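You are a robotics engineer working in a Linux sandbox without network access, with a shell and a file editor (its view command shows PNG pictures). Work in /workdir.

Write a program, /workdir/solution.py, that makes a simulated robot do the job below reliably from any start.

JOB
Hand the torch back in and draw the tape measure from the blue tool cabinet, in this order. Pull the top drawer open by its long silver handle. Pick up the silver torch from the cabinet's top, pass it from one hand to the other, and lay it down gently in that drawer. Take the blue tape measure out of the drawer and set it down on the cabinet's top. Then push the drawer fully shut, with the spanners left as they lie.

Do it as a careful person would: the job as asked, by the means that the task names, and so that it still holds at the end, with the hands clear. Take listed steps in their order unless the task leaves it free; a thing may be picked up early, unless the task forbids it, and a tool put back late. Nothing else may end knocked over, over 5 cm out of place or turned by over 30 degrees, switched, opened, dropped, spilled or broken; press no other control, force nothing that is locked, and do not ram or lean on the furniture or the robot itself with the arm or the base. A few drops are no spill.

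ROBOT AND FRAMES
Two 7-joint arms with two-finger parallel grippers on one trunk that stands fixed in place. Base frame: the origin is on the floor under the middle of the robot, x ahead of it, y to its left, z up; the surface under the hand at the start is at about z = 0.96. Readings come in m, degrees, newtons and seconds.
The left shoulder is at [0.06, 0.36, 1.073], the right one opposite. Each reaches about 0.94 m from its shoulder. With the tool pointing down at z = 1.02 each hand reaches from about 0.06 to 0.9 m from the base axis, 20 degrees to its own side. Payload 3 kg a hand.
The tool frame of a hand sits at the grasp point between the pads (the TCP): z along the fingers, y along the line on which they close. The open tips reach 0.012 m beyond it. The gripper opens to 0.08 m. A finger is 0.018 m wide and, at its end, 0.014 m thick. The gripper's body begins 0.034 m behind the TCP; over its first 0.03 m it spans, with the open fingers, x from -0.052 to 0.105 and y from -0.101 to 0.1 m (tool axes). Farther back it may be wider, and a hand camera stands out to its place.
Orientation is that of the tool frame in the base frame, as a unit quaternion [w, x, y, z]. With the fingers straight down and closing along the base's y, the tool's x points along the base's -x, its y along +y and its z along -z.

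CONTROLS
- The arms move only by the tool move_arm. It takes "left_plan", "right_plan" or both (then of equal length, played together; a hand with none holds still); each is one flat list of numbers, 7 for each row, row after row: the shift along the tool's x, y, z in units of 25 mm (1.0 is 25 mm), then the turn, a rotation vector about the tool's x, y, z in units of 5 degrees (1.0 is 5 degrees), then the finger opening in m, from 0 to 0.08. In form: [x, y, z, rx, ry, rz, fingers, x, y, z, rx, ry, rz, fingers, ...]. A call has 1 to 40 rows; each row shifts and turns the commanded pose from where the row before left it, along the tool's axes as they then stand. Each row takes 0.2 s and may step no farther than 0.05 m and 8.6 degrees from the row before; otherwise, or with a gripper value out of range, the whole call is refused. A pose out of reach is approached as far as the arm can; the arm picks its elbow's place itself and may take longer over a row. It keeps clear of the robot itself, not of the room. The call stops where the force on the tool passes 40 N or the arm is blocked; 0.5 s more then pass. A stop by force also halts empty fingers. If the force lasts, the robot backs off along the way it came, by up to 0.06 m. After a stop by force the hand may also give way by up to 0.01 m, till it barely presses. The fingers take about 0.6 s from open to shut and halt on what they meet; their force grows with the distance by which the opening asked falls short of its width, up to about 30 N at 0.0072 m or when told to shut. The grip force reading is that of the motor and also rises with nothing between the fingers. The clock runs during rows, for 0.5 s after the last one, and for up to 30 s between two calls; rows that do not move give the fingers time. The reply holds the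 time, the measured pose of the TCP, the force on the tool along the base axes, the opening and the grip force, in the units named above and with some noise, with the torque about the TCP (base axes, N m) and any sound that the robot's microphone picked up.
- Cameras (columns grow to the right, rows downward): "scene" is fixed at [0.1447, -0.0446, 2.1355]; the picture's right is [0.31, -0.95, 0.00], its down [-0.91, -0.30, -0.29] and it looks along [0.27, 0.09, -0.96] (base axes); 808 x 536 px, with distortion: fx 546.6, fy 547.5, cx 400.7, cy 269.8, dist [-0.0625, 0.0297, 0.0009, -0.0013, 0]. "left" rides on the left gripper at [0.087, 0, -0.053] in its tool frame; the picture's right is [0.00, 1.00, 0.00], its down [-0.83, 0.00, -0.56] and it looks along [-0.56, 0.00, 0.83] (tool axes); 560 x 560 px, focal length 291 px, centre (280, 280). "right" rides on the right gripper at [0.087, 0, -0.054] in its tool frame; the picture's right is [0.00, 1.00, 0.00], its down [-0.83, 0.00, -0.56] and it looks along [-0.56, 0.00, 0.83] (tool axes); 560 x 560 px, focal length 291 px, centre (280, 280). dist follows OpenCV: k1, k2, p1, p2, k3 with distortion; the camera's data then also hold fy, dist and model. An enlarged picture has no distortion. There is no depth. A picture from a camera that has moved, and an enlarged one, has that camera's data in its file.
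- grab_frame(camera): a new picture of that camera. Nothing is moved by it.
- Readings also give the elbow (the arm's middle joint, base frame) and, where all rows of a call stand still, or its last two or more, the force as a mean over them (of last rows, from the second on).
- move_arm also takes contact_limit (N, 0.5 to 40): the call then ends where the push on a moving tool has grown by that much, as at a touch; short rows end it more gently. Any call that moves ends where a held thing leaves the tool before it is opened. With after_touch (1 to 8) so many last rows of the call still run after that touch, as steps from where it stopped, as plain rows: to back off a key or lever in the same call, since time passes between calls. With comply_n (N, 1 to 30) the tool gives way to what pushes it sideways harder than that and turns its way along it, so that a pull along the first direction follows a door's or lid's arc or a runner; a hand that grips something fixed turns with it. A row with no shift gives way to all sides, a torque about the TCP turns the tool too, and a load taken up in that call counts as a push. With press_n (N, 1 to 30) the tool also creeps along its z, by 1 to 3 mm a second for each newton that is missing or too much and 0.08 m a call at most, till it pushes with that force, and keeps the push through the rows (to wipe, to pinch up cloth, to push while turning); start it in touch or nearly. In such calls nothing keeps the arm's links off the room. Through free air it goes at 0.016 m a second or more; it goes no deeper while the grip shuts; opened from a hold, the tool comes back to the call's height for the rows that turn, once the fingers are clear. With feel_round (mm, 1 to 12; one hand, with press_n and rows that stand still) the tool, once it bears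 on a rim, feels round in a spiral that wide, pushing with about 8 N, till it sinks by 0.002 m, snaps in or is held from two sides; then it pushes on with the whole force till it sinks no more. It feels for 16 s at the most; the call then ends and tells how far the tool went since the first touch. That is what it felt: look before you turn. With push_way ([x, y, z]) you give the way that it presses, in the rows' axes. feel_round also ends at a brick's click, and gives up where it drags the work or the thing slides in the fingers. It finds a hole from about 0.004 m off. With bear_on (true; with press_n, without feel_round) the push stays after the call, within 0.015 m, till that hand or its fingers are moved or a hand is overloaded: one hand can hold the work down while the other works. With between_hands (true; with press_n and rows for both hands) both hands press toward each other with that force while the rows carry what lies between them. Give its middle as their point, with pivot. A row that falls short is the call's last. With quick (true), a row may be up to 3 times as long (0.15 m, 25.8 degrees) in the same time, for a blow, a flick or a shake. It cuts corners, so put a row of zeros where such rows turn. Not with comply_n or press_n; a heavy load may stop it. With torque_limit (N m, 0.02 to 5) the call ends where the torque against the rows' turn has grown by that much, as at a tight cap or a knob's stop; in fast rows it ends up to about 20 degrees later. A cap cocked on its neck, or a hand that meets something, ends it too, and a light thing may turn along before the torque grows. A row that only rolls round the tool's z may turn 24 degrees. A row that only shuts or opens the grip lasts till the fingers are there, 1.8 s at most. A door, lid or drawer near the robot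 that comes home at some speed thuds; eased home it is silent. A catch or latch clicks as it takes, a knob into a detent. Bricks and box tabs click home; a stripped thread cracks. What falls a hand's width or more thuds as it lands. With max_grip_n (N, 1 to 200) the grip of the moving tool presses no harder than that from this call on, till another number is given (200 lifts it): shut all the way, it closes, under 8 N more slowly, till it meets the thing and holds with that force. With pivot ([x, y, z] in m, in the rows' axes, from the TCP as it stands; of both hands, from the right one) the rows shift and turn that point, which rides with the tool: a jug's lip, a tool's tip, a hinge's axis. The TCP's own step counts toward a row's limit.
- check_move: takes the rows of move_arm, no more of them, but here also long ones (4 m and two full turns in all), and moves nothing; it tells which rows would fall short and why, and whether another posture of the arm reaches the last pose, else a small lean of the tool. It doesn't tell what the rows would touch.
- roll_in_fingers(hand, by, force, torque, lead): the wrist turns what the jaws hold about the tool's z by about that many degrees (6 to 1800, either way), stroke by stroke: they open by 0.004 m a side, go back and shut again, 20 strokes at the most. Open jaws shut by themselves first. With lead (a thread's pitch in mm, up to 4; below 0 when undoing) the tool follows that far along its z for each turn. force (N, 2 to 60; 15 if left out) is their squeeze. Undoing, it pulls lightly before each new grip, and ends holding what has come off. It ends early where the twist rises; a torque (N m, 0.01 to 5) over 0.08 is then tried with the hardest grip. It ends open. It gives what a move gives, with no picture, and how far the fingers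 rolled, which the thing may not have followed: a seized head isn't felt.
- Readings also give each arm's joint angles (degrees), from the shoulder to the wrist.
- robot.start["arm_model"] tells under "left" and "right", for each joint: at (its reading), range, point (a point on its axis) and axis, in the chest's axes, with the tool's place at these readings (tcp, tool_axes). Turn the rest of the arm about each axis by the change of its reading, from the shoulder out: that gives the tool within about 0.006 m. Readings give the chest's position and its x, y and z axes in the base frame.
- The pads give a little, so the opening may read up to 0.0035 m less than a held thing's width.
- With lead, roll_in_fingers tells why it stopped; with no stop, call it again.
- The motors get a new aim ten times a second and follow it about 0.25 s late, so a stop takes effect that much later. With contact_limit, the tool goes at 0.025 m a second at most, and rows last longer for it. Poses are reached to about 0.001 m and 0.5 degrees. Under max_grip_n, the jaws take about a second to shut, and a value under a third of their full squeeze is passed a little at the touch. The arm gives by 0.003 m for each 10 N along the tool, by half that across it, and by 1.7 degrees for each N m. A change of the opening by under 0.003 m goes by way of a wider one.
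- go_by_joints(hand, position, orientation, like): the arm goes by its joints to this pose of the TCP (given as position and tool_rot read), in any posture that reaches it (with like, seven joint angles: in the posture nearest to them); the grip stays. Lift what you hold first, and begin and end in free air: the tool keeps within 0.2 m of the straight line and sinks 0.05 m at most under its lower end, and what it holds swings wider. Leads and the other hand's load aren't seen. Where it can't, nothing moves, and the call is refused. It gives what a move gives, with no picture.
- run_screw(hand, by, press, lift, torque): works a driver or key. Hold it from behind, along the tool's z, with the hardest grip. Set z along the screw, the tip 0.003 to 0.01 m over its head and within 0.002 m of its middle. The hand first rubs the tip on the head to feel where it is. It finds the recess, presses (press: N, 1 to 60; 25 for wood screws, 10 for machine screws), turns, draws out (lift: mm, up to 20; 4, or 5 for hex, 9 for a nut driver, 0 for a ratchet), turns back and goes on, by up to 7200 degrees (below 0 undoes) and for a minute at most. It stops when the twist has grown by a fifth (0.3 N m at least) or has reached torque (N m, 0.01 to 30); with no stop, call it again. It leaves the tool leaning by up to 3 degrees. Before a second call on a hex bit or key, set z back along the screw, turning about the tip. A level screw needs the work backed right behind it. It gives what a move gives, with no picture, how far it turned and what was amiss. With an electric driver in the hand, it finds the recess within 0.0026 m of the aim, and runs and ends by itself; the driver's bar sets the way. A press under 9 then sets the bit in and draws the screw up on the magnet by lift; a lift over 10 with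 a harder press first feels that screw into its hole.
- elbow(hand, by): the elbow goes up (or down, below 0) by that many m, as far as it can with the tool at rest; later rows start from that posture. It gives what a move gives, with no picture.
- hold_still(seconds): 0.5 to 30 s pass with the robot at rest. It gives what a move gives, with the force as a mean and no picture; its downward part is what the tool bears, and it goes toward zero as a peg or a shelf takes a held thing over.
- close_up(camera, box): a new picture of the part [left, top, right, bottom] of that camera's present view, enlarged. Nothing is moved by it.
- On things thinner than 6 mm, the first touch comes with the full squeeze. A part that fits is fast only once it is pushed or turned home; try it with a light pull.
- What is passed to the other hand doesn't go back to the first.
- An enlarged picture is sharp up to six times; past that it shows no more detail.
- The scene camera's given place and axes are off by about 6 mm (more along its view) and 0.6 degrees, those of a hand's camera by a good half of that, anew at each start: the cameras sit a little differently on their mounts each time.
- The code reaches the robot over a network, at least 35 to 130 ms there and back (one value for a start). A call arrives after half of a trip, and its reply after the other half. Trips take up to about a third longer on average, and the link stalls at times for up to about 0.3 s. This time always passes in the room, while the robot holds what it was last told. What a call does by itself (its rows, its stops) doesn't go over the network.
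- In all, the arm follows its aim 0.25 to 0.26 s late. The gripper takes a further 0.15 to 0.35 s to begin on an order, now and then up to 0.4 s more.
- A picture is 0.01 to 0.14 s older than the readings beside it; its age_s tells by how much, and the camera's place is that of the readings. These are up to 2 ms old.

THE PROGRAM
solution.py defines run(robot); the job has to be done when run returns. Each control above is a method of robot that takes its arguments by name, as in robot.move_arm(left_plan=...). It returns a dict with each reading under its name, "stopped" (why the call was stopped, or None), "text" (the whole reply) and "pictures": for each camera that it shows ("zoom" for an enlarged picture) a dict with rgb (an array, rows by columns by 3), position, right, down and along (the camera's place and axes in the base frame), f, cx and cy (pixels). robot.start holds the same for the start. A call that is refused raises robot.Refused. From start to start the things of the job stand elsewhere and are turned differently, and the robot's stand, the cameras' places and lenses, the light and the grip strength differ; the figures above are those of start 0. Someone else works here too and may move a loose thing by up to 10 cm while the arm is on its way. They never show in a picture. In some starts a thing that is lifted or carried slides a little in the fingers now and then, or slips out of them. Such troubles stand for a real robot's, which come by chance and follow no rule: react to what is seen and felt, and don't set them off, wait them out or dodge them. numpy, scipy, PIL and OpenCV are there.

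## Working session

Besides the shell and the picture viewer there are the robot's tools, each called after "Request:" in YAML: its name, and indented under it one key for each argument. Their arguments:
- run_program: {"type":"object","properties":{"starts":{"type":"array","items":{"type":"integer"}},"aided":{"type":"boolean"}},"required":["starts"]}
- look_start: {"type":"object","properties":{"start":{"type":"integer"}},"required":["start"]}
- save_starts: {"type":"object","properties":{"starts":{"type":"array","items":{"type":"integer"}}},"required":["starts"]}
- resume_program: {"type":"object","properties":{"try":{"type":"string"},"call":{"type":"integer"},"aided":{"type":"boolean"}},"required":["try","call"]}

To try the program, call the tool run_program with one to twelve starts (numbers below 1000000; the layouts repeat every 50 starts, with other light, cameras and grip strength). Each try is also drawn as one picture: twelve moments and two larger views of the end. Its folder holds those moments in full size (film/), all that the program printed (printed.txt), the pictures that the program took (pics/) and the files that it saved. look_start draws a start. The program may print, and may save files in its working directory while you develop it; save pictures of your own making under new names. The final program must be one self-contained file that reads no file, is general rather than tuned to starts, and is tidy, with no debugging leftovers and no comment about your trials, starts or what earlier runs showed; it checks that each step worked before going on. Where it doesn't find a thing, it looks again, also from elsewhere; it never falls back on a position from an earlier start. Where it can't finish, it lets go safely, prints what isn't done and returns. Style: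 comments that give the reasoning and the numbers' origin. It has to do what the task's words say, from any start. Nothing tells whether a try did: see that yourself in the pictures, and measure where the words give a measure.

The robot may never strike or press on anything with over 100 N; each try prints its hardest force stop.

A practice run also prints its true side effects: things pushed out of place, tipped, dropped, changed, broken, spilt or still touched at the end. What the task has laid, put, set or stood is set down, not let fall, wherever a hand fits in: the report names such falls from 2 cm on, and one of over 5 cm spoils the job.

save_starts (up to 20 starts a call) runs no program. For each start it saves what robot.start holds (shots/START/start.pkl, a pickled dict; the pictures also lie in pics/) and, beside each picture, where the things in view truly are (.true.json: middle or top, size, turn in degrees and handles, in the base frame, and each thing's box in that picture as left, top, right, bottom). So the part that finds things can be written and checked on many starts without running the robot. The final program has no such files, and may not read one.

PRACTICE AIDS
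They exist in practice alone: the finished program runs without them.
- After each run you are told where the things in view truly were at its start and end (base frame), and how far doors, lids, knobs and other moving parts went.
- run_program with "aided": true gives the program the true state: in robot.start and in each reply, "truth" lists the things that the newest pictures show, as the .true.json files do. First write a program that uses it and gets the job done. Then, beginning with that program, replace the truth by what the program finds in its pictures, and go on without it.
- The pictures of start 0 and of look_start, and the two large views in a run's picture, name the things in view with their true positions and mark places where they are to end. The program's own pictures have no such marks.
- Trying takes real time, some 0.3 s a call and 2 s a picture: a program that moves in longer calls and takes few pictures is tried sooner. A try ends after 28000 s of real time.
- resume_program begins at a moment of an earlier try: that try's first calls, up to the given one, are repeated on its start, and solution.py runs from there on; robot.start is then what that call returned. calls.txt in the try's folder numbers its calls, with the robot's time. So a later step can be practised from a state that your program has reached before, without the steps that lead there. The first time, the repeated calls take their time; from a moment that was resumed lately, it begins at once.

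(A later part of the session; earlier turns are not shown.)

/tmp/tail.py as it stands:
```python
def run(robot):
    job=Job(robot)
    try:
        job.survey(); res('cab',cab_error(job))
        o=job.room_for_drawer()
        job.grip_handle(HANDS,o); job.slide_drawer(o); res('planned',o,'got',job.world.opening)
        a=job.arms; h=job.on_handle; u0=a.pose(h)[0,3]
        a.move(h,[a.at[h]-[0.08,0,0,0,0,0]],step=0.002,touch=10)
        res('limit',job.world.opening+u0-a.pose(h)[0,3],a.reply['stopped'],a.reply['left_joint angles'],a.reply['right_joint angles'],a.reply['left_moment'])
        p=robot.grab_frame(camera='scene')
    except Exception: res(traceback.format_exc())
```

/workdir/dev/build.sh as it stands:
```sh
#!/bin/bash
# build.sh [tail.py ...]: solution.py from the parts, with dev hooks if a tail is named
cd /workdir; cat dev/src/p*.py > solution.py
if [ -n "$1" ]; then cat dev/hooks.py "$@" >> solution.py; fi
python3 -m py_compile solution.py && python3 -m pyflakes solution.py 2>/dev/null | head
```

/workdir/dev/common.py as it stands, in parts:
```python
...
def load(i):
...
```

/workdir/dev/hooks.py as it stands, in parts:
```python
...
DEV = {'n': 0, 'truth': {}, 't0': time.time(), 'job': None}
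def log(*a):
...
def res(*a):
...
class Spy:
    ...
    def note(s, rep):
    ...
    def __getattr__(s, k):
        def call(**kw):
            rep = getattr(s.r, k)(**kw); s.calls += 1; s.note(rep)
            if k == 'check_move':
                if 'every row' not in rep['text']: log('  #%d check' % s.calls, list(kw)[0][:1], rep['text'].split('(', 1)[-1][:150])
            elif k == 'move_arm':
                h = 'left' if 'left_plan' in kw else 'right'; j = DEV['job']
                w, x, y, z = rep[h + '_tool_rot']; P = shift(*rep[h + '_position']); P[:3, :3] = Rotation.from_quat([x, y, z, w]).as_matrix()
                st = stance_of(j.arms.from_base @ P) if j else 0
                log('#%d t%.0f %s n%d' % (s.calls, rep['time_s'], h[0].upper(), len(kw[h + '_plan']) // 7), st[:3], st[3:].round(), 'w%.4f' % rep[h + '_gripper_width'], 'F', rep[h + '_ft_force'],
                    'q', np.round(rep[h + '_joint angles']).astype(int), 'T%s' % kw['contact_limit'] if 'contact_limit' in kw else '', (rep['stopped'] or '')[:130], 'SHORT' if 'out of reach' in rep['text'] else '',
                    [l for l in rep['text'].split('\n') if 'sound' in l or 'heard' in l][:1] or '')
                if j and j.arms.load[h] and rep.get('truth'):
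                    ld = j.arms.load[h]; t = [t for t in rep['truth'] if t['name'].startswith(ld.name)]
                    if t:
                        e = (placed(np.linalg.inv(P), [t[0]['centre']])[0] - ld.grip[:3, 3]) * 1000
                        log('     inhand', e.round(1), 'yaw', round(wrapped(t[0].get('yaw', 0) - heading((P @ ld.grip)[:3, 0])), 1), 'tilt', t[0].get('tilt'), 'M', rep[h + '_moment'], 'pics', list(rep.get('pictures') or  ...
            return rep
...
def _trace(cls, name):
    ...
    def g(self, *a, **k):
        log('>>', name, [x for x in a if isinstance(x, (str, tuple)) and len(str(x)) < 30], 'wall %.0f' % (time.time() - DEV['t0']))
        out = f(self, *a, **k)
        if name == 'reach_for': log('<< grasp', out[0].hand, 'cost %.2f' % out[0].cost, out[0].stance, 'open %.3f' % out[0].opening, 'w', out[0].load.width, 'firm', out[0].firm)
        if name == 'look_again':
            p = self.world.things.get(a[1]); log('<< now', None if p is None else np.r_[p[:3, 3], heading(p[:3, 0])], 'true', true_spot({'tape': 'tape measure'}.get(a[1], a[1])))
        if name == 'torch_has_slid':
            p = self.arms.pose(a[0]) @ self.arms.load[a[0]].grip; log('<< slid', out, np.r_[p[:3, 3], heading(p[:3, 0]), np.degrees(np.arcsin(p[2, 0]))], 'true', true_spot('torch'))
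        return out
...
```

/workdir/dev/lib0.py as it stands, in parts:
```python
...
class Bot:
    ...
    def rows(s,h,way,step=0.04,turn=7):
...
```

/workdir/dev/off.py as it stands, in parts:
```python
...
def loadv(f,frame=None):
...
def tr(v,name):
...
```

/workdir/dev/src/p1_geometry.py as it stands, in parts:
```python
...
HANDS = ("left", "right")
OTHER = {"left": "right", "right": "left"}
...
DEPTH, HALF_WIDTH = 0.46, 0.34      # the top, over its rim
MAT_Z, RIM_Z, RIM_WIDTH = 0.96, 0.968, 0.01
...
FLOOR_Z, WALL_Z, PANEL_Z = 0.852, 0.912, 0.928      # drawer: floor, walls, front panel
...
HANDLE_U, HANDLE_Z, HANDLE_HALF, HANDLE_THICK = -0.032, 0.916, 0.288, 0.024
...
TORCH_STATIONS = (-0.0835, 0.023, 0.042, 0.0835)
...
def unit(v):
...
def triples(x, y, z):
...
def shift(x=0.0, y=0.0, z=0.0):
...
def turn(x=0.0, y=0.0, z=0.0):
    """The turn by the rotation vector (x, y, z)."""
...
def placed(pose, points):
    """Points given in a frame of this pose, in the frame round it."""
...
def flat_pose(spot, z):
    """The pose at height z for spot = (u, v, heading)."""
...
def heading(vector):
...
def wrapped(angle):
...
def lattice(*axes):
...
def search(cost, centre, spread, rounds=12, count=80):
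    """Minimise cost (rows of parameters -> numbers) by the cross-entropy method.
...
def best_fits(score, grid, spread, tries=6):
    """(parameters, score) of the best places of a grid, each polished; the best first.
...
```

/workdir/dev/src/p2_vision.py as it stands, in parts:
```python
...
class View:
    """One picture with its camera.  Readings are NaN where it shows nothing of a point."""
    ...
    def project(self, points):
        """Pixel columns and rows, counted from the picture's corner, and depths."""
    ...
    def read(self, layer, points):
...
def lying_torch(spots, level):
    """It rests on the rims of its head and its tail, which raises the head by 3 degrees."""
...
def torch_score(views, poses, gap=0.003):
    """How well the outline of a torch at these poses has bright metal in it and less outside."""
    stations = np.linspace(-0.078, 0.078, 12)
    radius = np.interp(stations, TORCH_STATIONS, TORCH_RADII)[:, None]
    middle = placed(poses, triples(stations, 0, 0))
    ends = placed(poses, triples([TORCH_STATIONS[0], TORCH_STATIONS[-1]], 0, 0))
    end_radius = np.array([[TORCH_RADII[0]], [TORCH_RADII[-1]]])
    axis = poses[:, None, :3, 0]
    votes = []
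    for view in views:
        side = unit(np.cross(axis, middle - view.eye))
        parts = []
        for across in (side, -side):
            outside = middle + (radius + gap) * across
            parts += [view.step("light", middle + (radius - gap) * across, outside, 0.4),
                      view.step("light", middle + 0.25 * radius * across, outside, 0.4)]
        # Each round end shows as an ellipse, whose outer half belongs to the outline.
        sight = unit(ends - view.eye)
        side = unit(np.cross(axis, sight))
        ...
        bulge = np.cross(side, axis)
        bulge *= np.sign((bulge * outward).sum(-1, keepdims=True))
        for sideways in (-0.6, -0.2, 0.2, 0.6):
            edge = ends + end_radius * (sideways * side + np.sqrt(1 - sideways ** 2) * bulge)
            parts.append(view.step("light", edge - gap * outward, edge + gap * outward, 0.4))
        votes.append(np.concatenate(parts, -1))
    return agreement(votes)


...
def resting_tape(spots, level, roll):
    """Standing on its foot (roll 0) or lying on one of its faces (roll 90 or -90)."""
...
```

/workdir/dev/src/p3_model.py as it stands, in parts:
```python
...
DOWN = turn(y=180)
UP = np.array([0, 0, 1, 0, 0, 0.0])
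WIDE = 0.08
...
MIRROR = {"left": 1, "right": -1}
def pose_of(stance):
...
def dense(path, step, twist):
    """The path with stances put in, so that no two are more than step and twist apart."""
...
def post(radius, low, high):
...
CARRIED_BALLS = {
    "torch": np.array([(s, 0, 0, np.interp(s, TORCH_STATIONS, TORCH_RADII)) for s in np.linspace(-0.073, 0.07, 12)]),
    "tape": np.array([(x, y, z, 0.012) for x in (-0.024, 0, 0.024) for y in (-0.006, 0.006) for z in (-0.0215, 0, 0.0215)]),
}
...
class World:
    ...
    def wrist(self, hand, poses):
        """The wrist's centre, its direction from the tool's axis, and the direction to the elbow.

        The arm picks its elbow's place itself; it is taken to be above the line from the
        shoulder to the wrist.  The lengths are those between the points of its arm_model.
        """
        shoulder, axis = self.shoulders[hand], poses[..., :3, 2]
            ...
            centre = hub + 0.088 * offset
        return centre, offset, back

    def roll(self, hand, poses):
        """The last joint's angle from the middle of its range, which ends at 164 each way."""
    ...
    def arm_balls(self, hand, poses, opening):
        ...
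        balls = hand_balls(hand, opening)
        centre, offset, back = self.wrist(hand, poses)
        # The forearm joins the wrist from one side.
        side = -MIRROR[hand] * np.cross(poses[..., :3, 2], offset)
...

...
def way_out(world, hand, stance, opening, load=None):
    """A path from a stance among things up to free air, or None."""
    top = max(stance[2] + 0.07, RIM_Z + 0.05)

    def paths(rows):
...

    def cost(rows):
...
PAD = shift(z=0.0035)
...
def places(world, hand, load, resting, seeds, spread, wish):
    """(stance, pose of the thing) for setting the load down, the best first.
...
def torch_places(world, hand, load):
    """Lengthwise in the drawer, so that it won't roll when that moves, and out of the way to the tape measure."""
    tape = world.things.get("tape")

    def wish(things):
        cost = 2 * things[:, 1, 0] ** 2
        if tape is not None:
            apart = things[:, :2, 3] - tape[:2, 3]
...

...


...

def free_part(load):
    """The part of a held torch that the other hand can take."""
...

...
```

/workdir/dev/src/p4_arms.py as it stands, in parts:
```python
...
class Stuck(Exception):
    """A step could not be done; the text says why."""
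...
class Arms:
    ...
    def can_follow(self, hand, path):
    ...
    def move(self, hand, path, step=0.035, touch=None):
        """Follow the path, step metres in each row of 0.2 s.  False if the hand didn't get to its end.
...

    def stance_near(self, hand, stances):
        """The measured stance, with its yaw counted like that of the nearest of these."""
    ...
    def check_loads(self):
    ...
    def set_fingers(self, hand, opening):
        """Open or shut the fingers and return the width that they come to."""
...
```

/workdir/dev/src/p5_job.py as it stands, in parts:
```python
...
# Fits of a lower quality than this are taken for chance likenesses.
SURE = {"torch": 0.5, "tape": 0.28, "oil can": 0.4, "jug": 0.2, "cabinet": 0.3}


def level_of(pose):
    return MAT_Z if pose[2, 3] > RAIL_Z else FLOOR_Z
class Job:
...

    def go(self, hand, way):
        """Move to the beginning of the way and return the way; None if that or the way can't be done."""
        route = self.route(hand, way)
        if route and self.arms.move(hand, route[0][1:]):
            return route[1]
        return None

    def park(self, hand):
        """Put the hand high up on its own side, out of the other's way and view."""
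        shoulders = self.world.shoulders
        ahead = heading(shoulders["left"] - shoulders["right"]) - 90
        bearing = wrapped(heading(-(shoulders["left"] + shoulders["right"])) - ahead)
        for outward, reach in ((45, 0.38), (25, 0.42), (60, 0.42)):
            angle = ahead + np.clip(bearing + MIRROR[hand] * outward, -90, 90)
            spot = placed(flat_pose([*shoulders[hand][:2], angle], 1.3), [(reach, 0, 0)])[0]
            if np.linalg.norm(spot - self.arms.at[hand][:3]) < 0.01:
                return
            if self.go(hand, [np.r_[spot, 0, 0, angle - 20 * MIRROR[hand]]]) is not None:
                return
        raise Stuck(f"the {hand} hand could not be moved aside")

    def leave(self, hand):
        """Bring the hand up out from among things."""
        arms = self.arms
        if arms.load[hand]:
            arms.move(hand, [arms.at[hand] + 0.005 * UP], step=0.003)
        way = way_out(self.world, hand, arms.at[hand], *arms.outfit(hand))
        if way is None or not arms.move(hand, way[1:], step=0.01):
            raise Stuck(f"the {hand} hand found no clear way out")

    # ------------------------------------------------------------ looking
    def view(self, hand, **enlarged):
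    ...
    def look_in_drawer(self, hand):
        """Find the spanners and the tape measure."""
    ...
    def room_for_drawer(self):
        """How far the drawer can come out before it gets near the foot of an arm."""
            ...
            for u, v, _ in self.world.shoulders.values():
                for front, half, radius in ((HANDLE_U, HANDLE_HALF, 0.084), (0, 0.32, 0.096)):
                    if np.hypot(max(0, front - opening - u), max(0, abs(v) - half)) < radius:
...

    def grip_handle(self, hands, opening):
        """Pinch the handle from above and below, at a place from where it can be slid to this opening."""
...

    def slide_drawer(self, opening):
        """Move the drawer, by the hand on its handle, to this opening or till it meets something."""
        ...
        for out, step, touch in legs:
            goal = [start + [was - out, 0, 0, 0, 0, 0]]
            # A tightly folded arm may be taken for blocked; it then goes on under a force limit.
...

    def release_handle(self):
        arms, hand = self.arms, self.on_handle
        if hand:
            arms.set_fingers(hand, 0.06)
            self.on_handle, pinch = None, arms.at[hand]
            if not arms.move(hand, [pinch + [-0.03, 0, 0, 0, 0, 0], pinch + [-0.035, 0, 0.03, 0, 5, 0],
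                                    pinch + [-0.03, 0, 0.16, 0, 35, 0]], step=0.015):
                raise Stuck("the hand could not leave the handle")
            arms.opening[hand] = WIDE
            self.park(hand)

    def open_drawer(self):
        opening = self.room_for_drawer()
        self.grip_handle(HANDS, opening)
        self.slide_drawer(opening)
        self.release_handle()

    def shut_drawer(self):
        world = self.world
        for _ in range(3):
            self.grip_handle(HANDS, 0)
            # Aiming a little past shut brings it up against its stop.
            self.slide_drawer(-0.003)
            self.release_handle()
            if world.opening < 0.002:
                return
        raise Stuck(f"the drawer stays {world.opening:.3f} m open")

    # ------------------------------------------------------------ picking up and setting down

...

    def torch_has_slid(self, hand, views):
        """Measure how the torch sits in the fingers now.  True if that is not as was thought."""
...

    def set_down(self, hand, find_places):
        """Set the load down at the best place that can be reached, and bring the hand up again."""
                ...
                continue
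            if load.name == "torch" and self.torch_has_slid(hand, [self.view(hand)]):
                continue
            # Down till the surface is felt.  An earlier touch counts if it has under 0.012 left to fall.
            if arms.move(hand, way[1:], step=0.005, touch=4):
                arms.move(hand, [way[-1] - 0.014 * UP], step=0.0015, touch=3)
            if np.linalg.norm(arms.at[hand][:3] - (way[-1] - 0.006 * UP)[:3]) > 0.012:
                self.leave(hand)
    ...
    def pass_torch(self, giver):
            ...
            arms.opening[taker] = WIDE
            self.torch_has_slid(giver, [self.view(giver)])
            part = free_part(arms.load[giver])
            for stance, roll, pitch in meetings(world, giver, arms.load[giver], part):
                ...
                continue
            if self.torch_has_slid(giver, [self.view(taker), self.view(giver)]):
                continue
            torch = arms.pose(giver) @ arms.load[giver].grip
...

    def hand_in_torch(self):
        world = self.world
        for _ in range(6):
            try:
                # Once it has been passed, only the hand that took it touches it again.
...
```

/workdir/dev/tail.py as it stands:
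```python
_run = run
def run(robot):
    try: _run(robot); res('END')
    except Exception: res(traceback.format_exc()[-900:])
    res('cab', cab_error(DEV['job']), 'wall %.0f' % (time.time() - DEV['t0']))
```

View /workdir/dev/sheet.png

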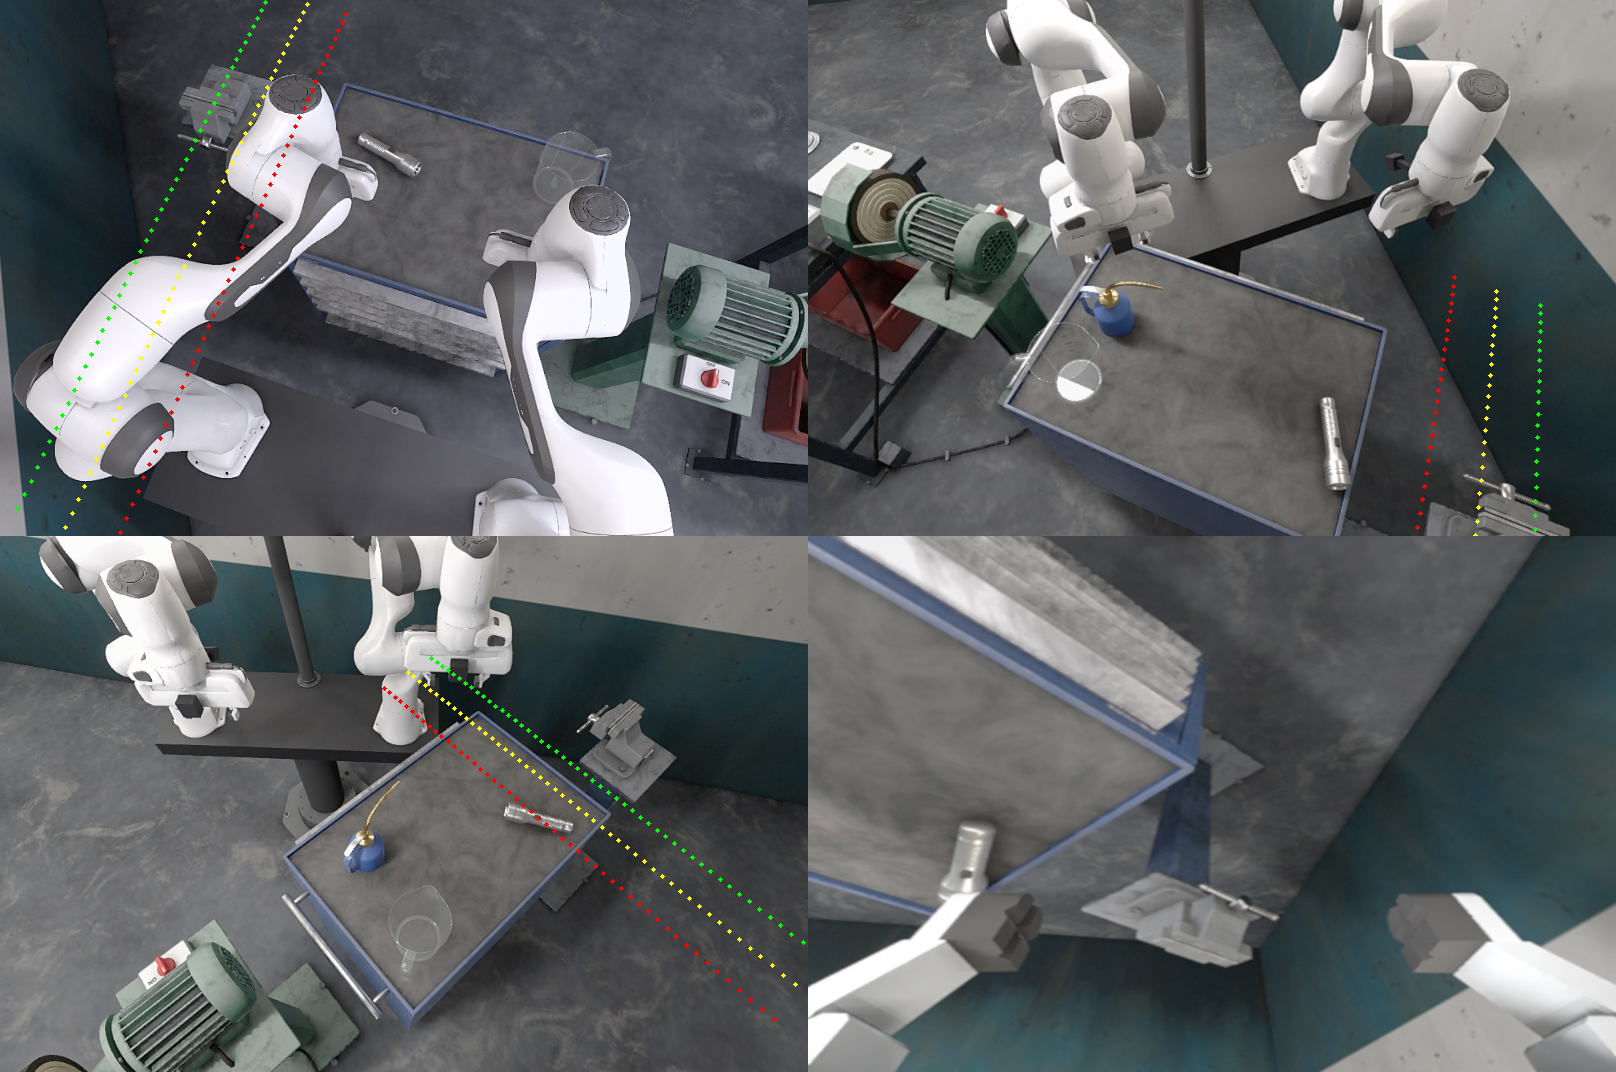

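```bash
cd /workdir; cat > dev/t1.py <<'E'
exec(open('/workdir/dev/off.py').read())
from common import load
from scipy.optimize import least_squares
def back(v,px,z=0):
    r=least_squares(lambda p:np.array(v.project(np.r_[p,z])[:2])-px,[0,0.5]); return r.x
for i,pxs in ((0,[(105,30),(138,250)]),(30,[(425,10),(590,300),(685,480)]),(48,[(20,127),(760,255)])):
    s,th=load(i); t=th['tool cabinet top']; F=np.linalg.inv(flat_pose([*t['top'][:2],t['yaw']+90],0)@shift(-0.23))
    v=View(s['pictures']['scene'],F); print(i,[back(v,p) for p in pxs], 'shoulders',placed(F,[[.06,.36,0],[.06,-.36,0]])[:,:2].ravel())
E
python3 dev/t1.py
```

```text
0 [array([1.015, 1.881]), array([0.053, 1.215])] shoulders [-0.38  0.35 -0.38 -0.37]
30 [array([-2.898, -1.049]), array([-0.772,  0.563]), array([-0.118,  1.043])] shoulders [-0.602  0.087 -0.093 -0.422]
48 [array([-2.784, -0.816]), array([0.904, 1.836])] shoulders [-0.243  0.252 -0.752 -0.257]
```

```bash
cd /workdir; python3 - <<'E'
def sub(f,*pairs):
    s=open(f).read()
    for a,b in pairs:
        assert s.count(a)==1,(f,a,s.count(a))
        s=s.replace(a,b)
    open(f,'w').write(s)
def cut(f,a,b,new):
    s=open(f).read(); i=s.index(a); j=s.index(b,i) if b else len(s); open(f,'w').write(s[:i]+new+s[j:])
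open('dev/ed.py','w').write('''def sub(f,*pairs):
    import glob; f=glob.glob('/workdir/dev/src/p%s*'%f)[0] if isinstance(f,int) else f
    s=open(f).read()
    for a,b in pairs:
        assert s.count(a)==1,(f,a,s.count(a))
        s=s.replace(a,b)
    open(f,'w').write(s)
def cut(f,a,b,new):
    import glob; f=glob.glob('/workdir/dev/src/p%s*'%f)[0] if isinstance(f,int) else f
    s=open(f).read(); i=s.index(a); j=s.index(b,i) if b else len(s); open(f,'w').write(s[:i]+new+s[j:])
''')
exec(open('dev/ed.py').read())
sub(2,('''    ends = placed(poses, triples([TORCH_STATIONS[0], TORCH_STATIONS[-1]], 0, 0))
''','''    # The tail is domed, so its side ends 0.003 short.
    ends = placed(poses, triples([TORCH_STATIONS[0] + 0.003, TORCH_STATIONS[-1]], 0, 0))
'''),('''        bulge *= np.sign((bulge * outward).sum(-1, keepdims=True))
''','''        bulge *= np.sign((bulge * outward).sum(-1, keepdims=True))
        # But the tail's face mirrors the dark ground, so there the brightness ends at the nearer half.
        bulge[:, 0] *= -np.sign((bulge[:, 0] * sight[:, 0]).sum(-1, keepdims=True))
'''))
sub(3,('''        """The wrist's centre, its direction from the tool's axis, and the direction to the elbow.

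        The arm picks its elbow's place itself; it is taken to be above the line from the
        shoulder to the wrist.  The lengths are those between the points of its arm_model.
''','''        """The wrist's centre, its direction from the tool's axis, and the elbow.

        The elbow is kept above the line from the shoulder to the wrist.  The lengths are
        those between the points of the robot's arm_model.
'''),('''        return centre, offset, back
''','''        return centre, offset, elbow
'''),('''        centre, offset, back = self.wrist(hand, poses)
''','''        centre, offset, elbow = self.wrist(hand, poses)
        back = unit(elbow - centre)
'''),('''    top = max(stance[2] + 0.07, RIM_Z + 0.05)
''','''    # High enough for a torch that has sagged by 25 degrees in the fingers to clear the rim.
    top = max(stance[2] + 0.07, RIM_Z + 0.085)
'''),('''        cost = 2 * things[:, 1, 0] ** 2
''','''        under_top = things[:, 0, 3] + 0.0835 * np.abs(things[:, 0, 0]) + 0.03
        cost = 2 * things[:, 1, 0] ** 2 + np.maximum(0, under_top) / 0.03
'''),('''    """Lengthwise in the drawer, so that it won't roll when that moves, and out of the way to the tape measure."""
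''','''    """In the open part of the drawer, out of the way to the tape measure, and lengthwise so that it won't roll."""
'''))
sub(4,('''    def stance_near(self''','''    def swing(self, hand, stance, posture):
        """Go by the joints to this stance, in the posture nearest to the given one."""
        pose = np.linalg.inv(self.from_base) @ pose_of(stance)
        x, y, z, w = Rotation.from_matrix(pose[:3, :3]).as_quat().tolist()
        try:
            self.reply = self.robot.go_by_joints(hand=hand, position=pose[:3, 3].tolist(),
                                                 orientation=[w, x, y, z], like=posture)
        except self.robot.Refused:
            return False
        self.at[hand] = self.stance_near(hand, stance[None]) if self.reply["stopped"] else stance
        return not self.reply["stopped"]

    def raise_elbow(self, hand, height):
        """Left to itself the elbow drifts down and out, towards the walls and the joints' stops."""
        lack = height - self.reply[hand + "_elbow"][2]
        if lack > 0.04:
            self.reply = self.robot.elbow(hand=hand, by=float(lack))
            self.check_loads()

    def stance_near(self'''))
cut(5,'    def go(self','    def leave(','''    def go(self, hand, way):
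        """Move to the beginning of the way and return the way; None if that or the way can't be done."""
        arms, route = self.arms, self.route(hand, way)
        if route is None:
            return None
        path, way = route
        stances = dense(path, 0.035, 8)
        for first in range(1, len(stances), 12):
            if not arms.move(hand, stances[first:first + 12]):
                return None
            arms.raise_elbow(hand, self.world.wrist(hand, pose_of(arms.at[hand]))[2][2])
        return way if len(way) == 1 or arms.can_follow(hand, way[1:]) else None

    def parking(self, hand):
        """Stances high up on the hand's own side, out of the other's way and view."""
        shoulders = self.world.shoulders
        ahead = heading(shoulders["left"] - shoulders["right"]) - 90
        bearing = wrapped(heading(-(shoulders["left"] + shoulders["right"])) - ahead)
        for outward, reach in ((35, 0.38), (20, 0.42), (50, 0.42)):
            angle = ahead + np.clip(bearing + MIRROR[hand] * outward, -90, 90)
            spot = placed(flat_pose([*shoulders[hand][:2], angle], 1.3), [(reach, 0, 0)])[0]
            yield np.r_[spot, 0, 0, angle - 20 * MIRROR[hand]]

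    def park(self, hand):
        for stance in self.parking(hand):
            if np.linalg.norm((stance - self.arms.at[hand])[:3]) < 0.01 or self.go(hand, [stance]) is not None:
                return
        raise Stuck(f"the {hand} hand could not be moved aside")

''')
sub(5,('''((HANDLE_U, HANDLE_HALF, 0.084), (0, 0.32, 0.096))''','''((HANDLE_U, HANDLE_HALF, 0.093), (0, 0.32, 0.097))'''))
cut(5,'    def grip_handle(','    def slide_drawer(','''    def grip_handle(self, opening):
        """Pinch the handle from above and below, at a place from where it can be slid to this opening."""
        arms, world = self.arms, self.world
        middle = (world.shoulders["left"] + world.shoulders["right"]) / 2
        for hand in HANDS:
            for each in HANDS:
                self.park(each)
            arms.opening[hand] = 0.06
            # A third of the way to its shoulder, the wrist has room between that and the robot's middle post.
            best = middle[1] + 0.3 * (world.shoulders[hand][1] - middle[1])
            spots = [v for v in best + np.arange(-0.51, 0.5, 0.03) if abs(v) < HANDLE_HALF - 0.025]
            for v in sorted(spots, key=lambda v: abs(v - best))[:8]:
                pinch = np.array([HANDLE_U + 0.004 - world.opening, v, HANDLE_Z, 0, -90, -90 * MIRROR[hand]])
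                way, end = pinch + OFF_HANDLE, pinch + (world.opening - opening) * INWARD
                if not (arms.swing(hand, way[1], LEVEL_POSTURE)
                        and arms.can_follow(hand, [way[0], pinch, end, *end + OFF_HANDLE])):
                    continue
                if (arms.move(hand, [way[0] + 0.15 * UP]) and arms.move(hand, way[:1], step=0.015)
                        and arms.move(hand, [pinch], touch=8) and abs(arms.set_fingers(hand, 0) - HANDLE_THICK) < 0.004):
                    self.on_handle = hand
                    return
                arms.set_fingers(hand, 0.06)
                arms.move(hand, way, step=0.015)
            arms.swing(hand, next(self.parking(hand)), UPRIGHT_POSTURE)
        raise Stuck("the drawer's handle could not be gripped")

''')
sub(5,('''            goal = [start + [was - out, 0, 0, 0, 0, 0]]''','''            goal = [start + (was - out) * INWARD]'''))
cut(5,'    def release_handle(','    # ------------------------------------------------------------ picking','''    def release_handle(self):
        arms, hand = self.arms, self.on_handle
        if hand:
            arms.set_fingers(hand, 0.06)
            self.on_handle, way = None, arms.at[hand] + OFF_HANDLE
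            if not (arms.move(hand, [way[0], way[0] + 0.1 * UP], step=0.015) and arms.move(hand, way[1:])):
                self.leave(hand)
            arms.opening[hand] = WIDE
            if not arms.swing(hand, next(self.parking(hand)), UPRIGHT_POSTURE):
                self.park(hand)

    def move_drawer(self, opening, tolerance):
        for _ in range(3):
            self.grip_handle(opening)
            self.slide_drawer(opening)
            self.release_handle()
            if abs(self.world.opening - opening) < tolerance:
                return
        raise Stuck(f"the drawer stopped {self.world.opening:.3f} m out")

    def open_drawer(self):
        self.move_drawer(self.room_for_drawer(), 0.02)

    def shut_drawer(self):
        # Aiming 0.003 past shut brings it up against its stop.
        self.move_drawer(-0.003, 0.005)

''')
sub(5,('''def level_of(pose):''','''# From a pinch on the handle: back off it, and up over all that stands on the cabinet.
OFF_HANDLE = np.array([-0.03 * INWARD, -0.03 * INWARD + 0.345 * UP])
# Joint angles for a level hand, with the wrist turned over, and for one that points down.
# Left to itself the arm may bend the wrist the other way, where it soon meets its stop.
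LEVEL_POSTURE = [40, -30, 15, 150, -110, 50, 40]
UPRIGHT_POSTURE = [-30, -30, 0, 110, 0, 95, -10]


def level_of(pose):'''),('''"cabinet": 0.3}


''','''"cabinet": 0.3}
'''))
sub(3,('''UP = np.array([0, 0, 1, 0, 0, 0.0])''','''INWARD, UP = np.eye(6)[[0, 2]]'''))
cut(5,'    def torch_has_slid(','    def set_down(','''    def measure_torch(self, giver):
        """Update how the torch sits in the giver's fingers, from the other hand's side view of it."""
        load, tool = self.arms.load[giver], self.arms.pose(giver)
        views = [self.view(OTHER[giver])]

        def grips(rows):
            # Between flat pads it can shift two ways and turn about the line on which they close.
            return PAD @ shift(rows[..., 0], 0, rows[..., 1]) @ turn(y=rows[..., 2]) @ np.linalg.inv(PAD) @ load.grip

        def score(rows):
            return torch_score(views, tool @ grips(rows), 0.002) - 0.03 * np.linalg.norm(rows / (0.01, 0.005, 10), axis=1)

        grid = lattice(np.arange(-0.03, 0.031, 0.003), np.arange(-0.009, 0.013, 0.003), np.arange(-40, 41, 4))
        row, quality = best_fits(score, grid, [0.002, 0.002, 2], tries=3)[0]
        if quality > 0.3:
            self.arms.load[giver] = load._replace(grip=grips(row))
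        return quality > 0.3 and bool(np.any(np.abs(row) > (0.01, 0.008, 10)))

''')
sub(5,('''            if load.name == "torch" and self.torch_has_slid(hand, [self.view(hand)]):
                continue
            # Down till the surface is felt.  An earlier touch counts if it has under 0.012 left to fall.
            if arms.move(hand, way[1:], step=0.005, touch=4):
                arms.move(hand, [way[-1] - 0.014 * UP], step=0.0015, touch=3)
''','''            # Down till the surface is felt.  What has sagged in the fingers touches early with
            # one end, and a little more force levels it.
            if arms.move(hand, way[1:], step=0.005, touch=4):
                arms.move(hand, [way[-1] - 0.014 * UP], step=0.0015, touch=3)
            if arms.at[hand][2] > way[-1][2]:
                arms.move(hand, [arms.at[hand] + (way[-1][2] - 0.008 - arms.at[hand][2]) * UP], step=0.0015, touch=5)
            # It is only let go where it has under 0.012 left to fall.
'''),('''            self.torch_has_slid(giver, [self.view(giver)])
''',''),('''            if self.torch_has_slid(giver, [self.view(taker), self.view(giver)]):
''','''            if self.measure_torch(giver):
'''))
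cut(5,'def run(robot):',None,'''    def let_go(self):
        """After a step has failed: put down what is held, and take the hands clear."""
        arms = self.arms
        self.release_handle()
        for hand in HANDS:
            if arms.at[hand][2] < RIM_Z + 0.05:
                self.leave(hand)
        for hand in HANDS:
            if arms.load[hand]:
                self.park(OTHER[hand])
                self.set_down(hand, lambda load: top_places(self.world, hand, load))
        for hand in HANDS:
            self.park(hand)


def run(robot):
    job = Job(robot)
    steps = [("find the cabinet", job.survey), ("open the drawer", job.open_drawer),
             ("pass the torch on and lay it in the drawer", job.hand_in_torch),
             ("set the tape measure on the top", job.draw_tape), ("shut the drawer", job.shut_drawer)]
    for count, (name, step) in enumerate(steps):
        try:
            step()
        except (Stuck, robot.Refused) as why:
            print(f"Not done: {name} ({why}).")
            try:
                if count:
                    job.let_go()
            except (Stuck, robot.Refused) as trouble:
                print(f"The hands could not be taken clear ({trouble}).")
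                count = 0
            # Without the cabinet or the open drawer, or with a hand caught, nothing more can be done.
            if count < 2:
                break
    else:
        return
''')
sub(5,('''    def hand_in_torch(self):
        world = self.world
''','''    def hand_in_torch(self):
        world = self.world
        self.look_in_drawer("right")
'''))
sub(3,('''def free_part(load):''','''def top_places(world, hand, load):
    """Any free place on the top, for a thing that has to be given up."""
    seeds = lattice(np.linspace(0.1, DEPTH - 0.1, 3), np.linspace(-0.2, 0.2, 5), np.arange(0, 360, 45))

    def resting(rows):
        return lying_torch(rows, MAT_Z) if load.name == "torch" else resting_tape(rows, MAT_Z, 0)

    return places(world, hand, load, resting, seeds, [0.015, 0.015, 12], lambda things: 0)


def free_part(load):'''))
h=open('dev/hooks.py').read()
h=h.replace("'torch_has_slid'","'measure_torch'")
h=h.replace("""            elif k == 'move_arm':
                h = 'left' if 'left_plan' in kw else 'right'; j = DEV['job']""","""            elif k in ('move_arm', 'elbow', 'go_by_joints'):
                h = kw.get('hand') or ('left' if 'left_plan' in kw else 'right'); j = DEV['job']; kw.setdefault(h + '_plan', [])
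                if j and j.world:
                    e = placed(j.arms.from_base, [rep['left_elbow']])[0]; DEV['wall'] = min(DEV.get('wall', 9), (1.16 + .72 * e[0] - e[1]) / 1.232)""")
h=h.replace("""log('#%d t%.0f %s n%d' % (s.calls, rep['time_s'], h[0].upper(), len(kw[h + '_plan']) // 7)""","""log('#%d t%.0f %s %s' % (s.calls, rep['time_s'], h[0].upper(), 'n%d' % (len(kw[h + '_plan']) // 7) if k == 'move_arm' else k[:5])""")
h=h.replace("""            rep = getattr(s.r, k)(**kw); s.calls += 1; s.note(rep)
""","""            try: rep = getattr(s.r, k)(**kw)
            except s.Refused as e: log('  REFUSED', k, str(e)[:150]); raise
            s.calls += 1; s.note(rep)
""")
open('dev/hooks.py','w').write(h)
t=open('dev/tail.py').read().replace("'wall %.0f' %","'elbow-wall %.2f' % DEV.get('wall', 9), 'wall %.0f' %")
t='''_print = print
def print(*a): res('PRINT', *a)
'''+t
open('dev/tail.py','w').write(t)
s=open('dev/sm').read().replace("or l.startswith('<< slid True')","or l.startswith('<< slid') or l.startswith('REFUSED')")
open('dev/sm','w').write(s)
E
dev/build.sh dev/tail.py
cat > dev/t3.py <<'E'
exec(open('/workdir/dev/off.py').read())
for f in sorted(glob.glob('/workdir/runs/0[12][089]_start*/v*.pkl')):
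    v=loadv(f)
    if not tr(v,'torch') or any(v.d['load'].values()): continue
    t=tr(v,'torch')[0]; F=v.d['frame']; c=placed(F,[t['centre']])[0]; lv=MAT_Z if c[2]>.93 else FLOOR_Z
    sp=np.array([c[0],c[1],t['yaw']+heading(F[:3,0])]); P=lying_torch(sp,lv)
    if np.isfinite(v.read('light',placed(P,CARRIED_BALLS['torch'][:,:3])[None])).mean()<0.8 or 'look_again' not in v.d['where']: continue
    r,c=search(lambda s:-torch_score([v],lying_torch(s,lv)),sp,[.003,.003,3],count=48)
    E=np.linalg.inv(P)@lying_torch(r,lv); print(f[14:],'q%.2f'%-c,(E[:2,3]*1000).round(1),round(r[2]-sp[2],1))
E
python3 dev/t3.py
```

```text
018_start10/v05.pkl q0.83 [-3.4 -1.1] -0.5
018_start10/v06.pkl q0.82 [-0.8 -0.7] -1.0
018_start10/v07.pkl q0.74 [-2.4 -2. ] 1.0
018_start10/v13.pkl q0.84 [ 1.5 -2.7] 2.7
018_start10/v14.pkl q0.84 [ 2.5 -3.9] 1.0
018_start10/v18.pkl q0.85 [3.1 2.9] -1.3
018_start10/v19.pkl q0.86 [-1.4  2. ] -1.4
018_start10/v20.pkl q0.82 [3.6 2. ] -2.1
018_start10/v22.pkl q0.89 [-0.4  3.2] -0.4
018_start10/v23.pkl q0.89 [-0.4  3.1] -1.0
020_start2/v05.pkl q0.90 [-3.1 -0.5] 0.3
020_start2/v06.pkl q0.87 [-3.5 -0.4] 0.8
020_start2/v07.pkl q0.78 [-3.6  0.4] 1.1
020_start2/v12.pkl q0.83 [-2.3  3.7] -3.2
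020_start2/v13.pkl q0.85 [0.2 3.3] -3.1
020_start3/v05.pkl q0.81 [ 0.9 -0.4] 2.9
020_start3/v06.pkl q0.77 [2.1 0.5] 2.5
020_start3/v11.pkl q0.70 [-1.9 -4.7] 2.4
020_start3/v12.pkl q0.71 [-1.8 -4.2] 2.3
020_start4/v05.pkl q0.85 [-0.4  0.3] -0.2
020_start4/v06.pkl q0.82 [ 0.5 -1.1] -1.4
020_start4/v11.pkl q0.69 [-2.5 -1.7] 1.7
020_start4/v12.pkl q0.69 [-1.9 -3.5] 3.4
```

```bash
cd /workdir; python3 - <<'E'
exec(open('dev/ed.py').read())
sub(2,('''    # The tail is domed, so its side ends 0.003 short.
    ends = placed(poses, triples([TORCH_STATIONS[0] + 0.003, TORCH_STATIONS[-1]], 0, 0))''','''    # Both ends are rounded, so the side stops a little short of the full length.
    ends = placed(poses, triples([-0.0805, 0.0815], 0, 0))'''))
E
dev/build.sh dev/tail.py
```

```text
(no output)
```

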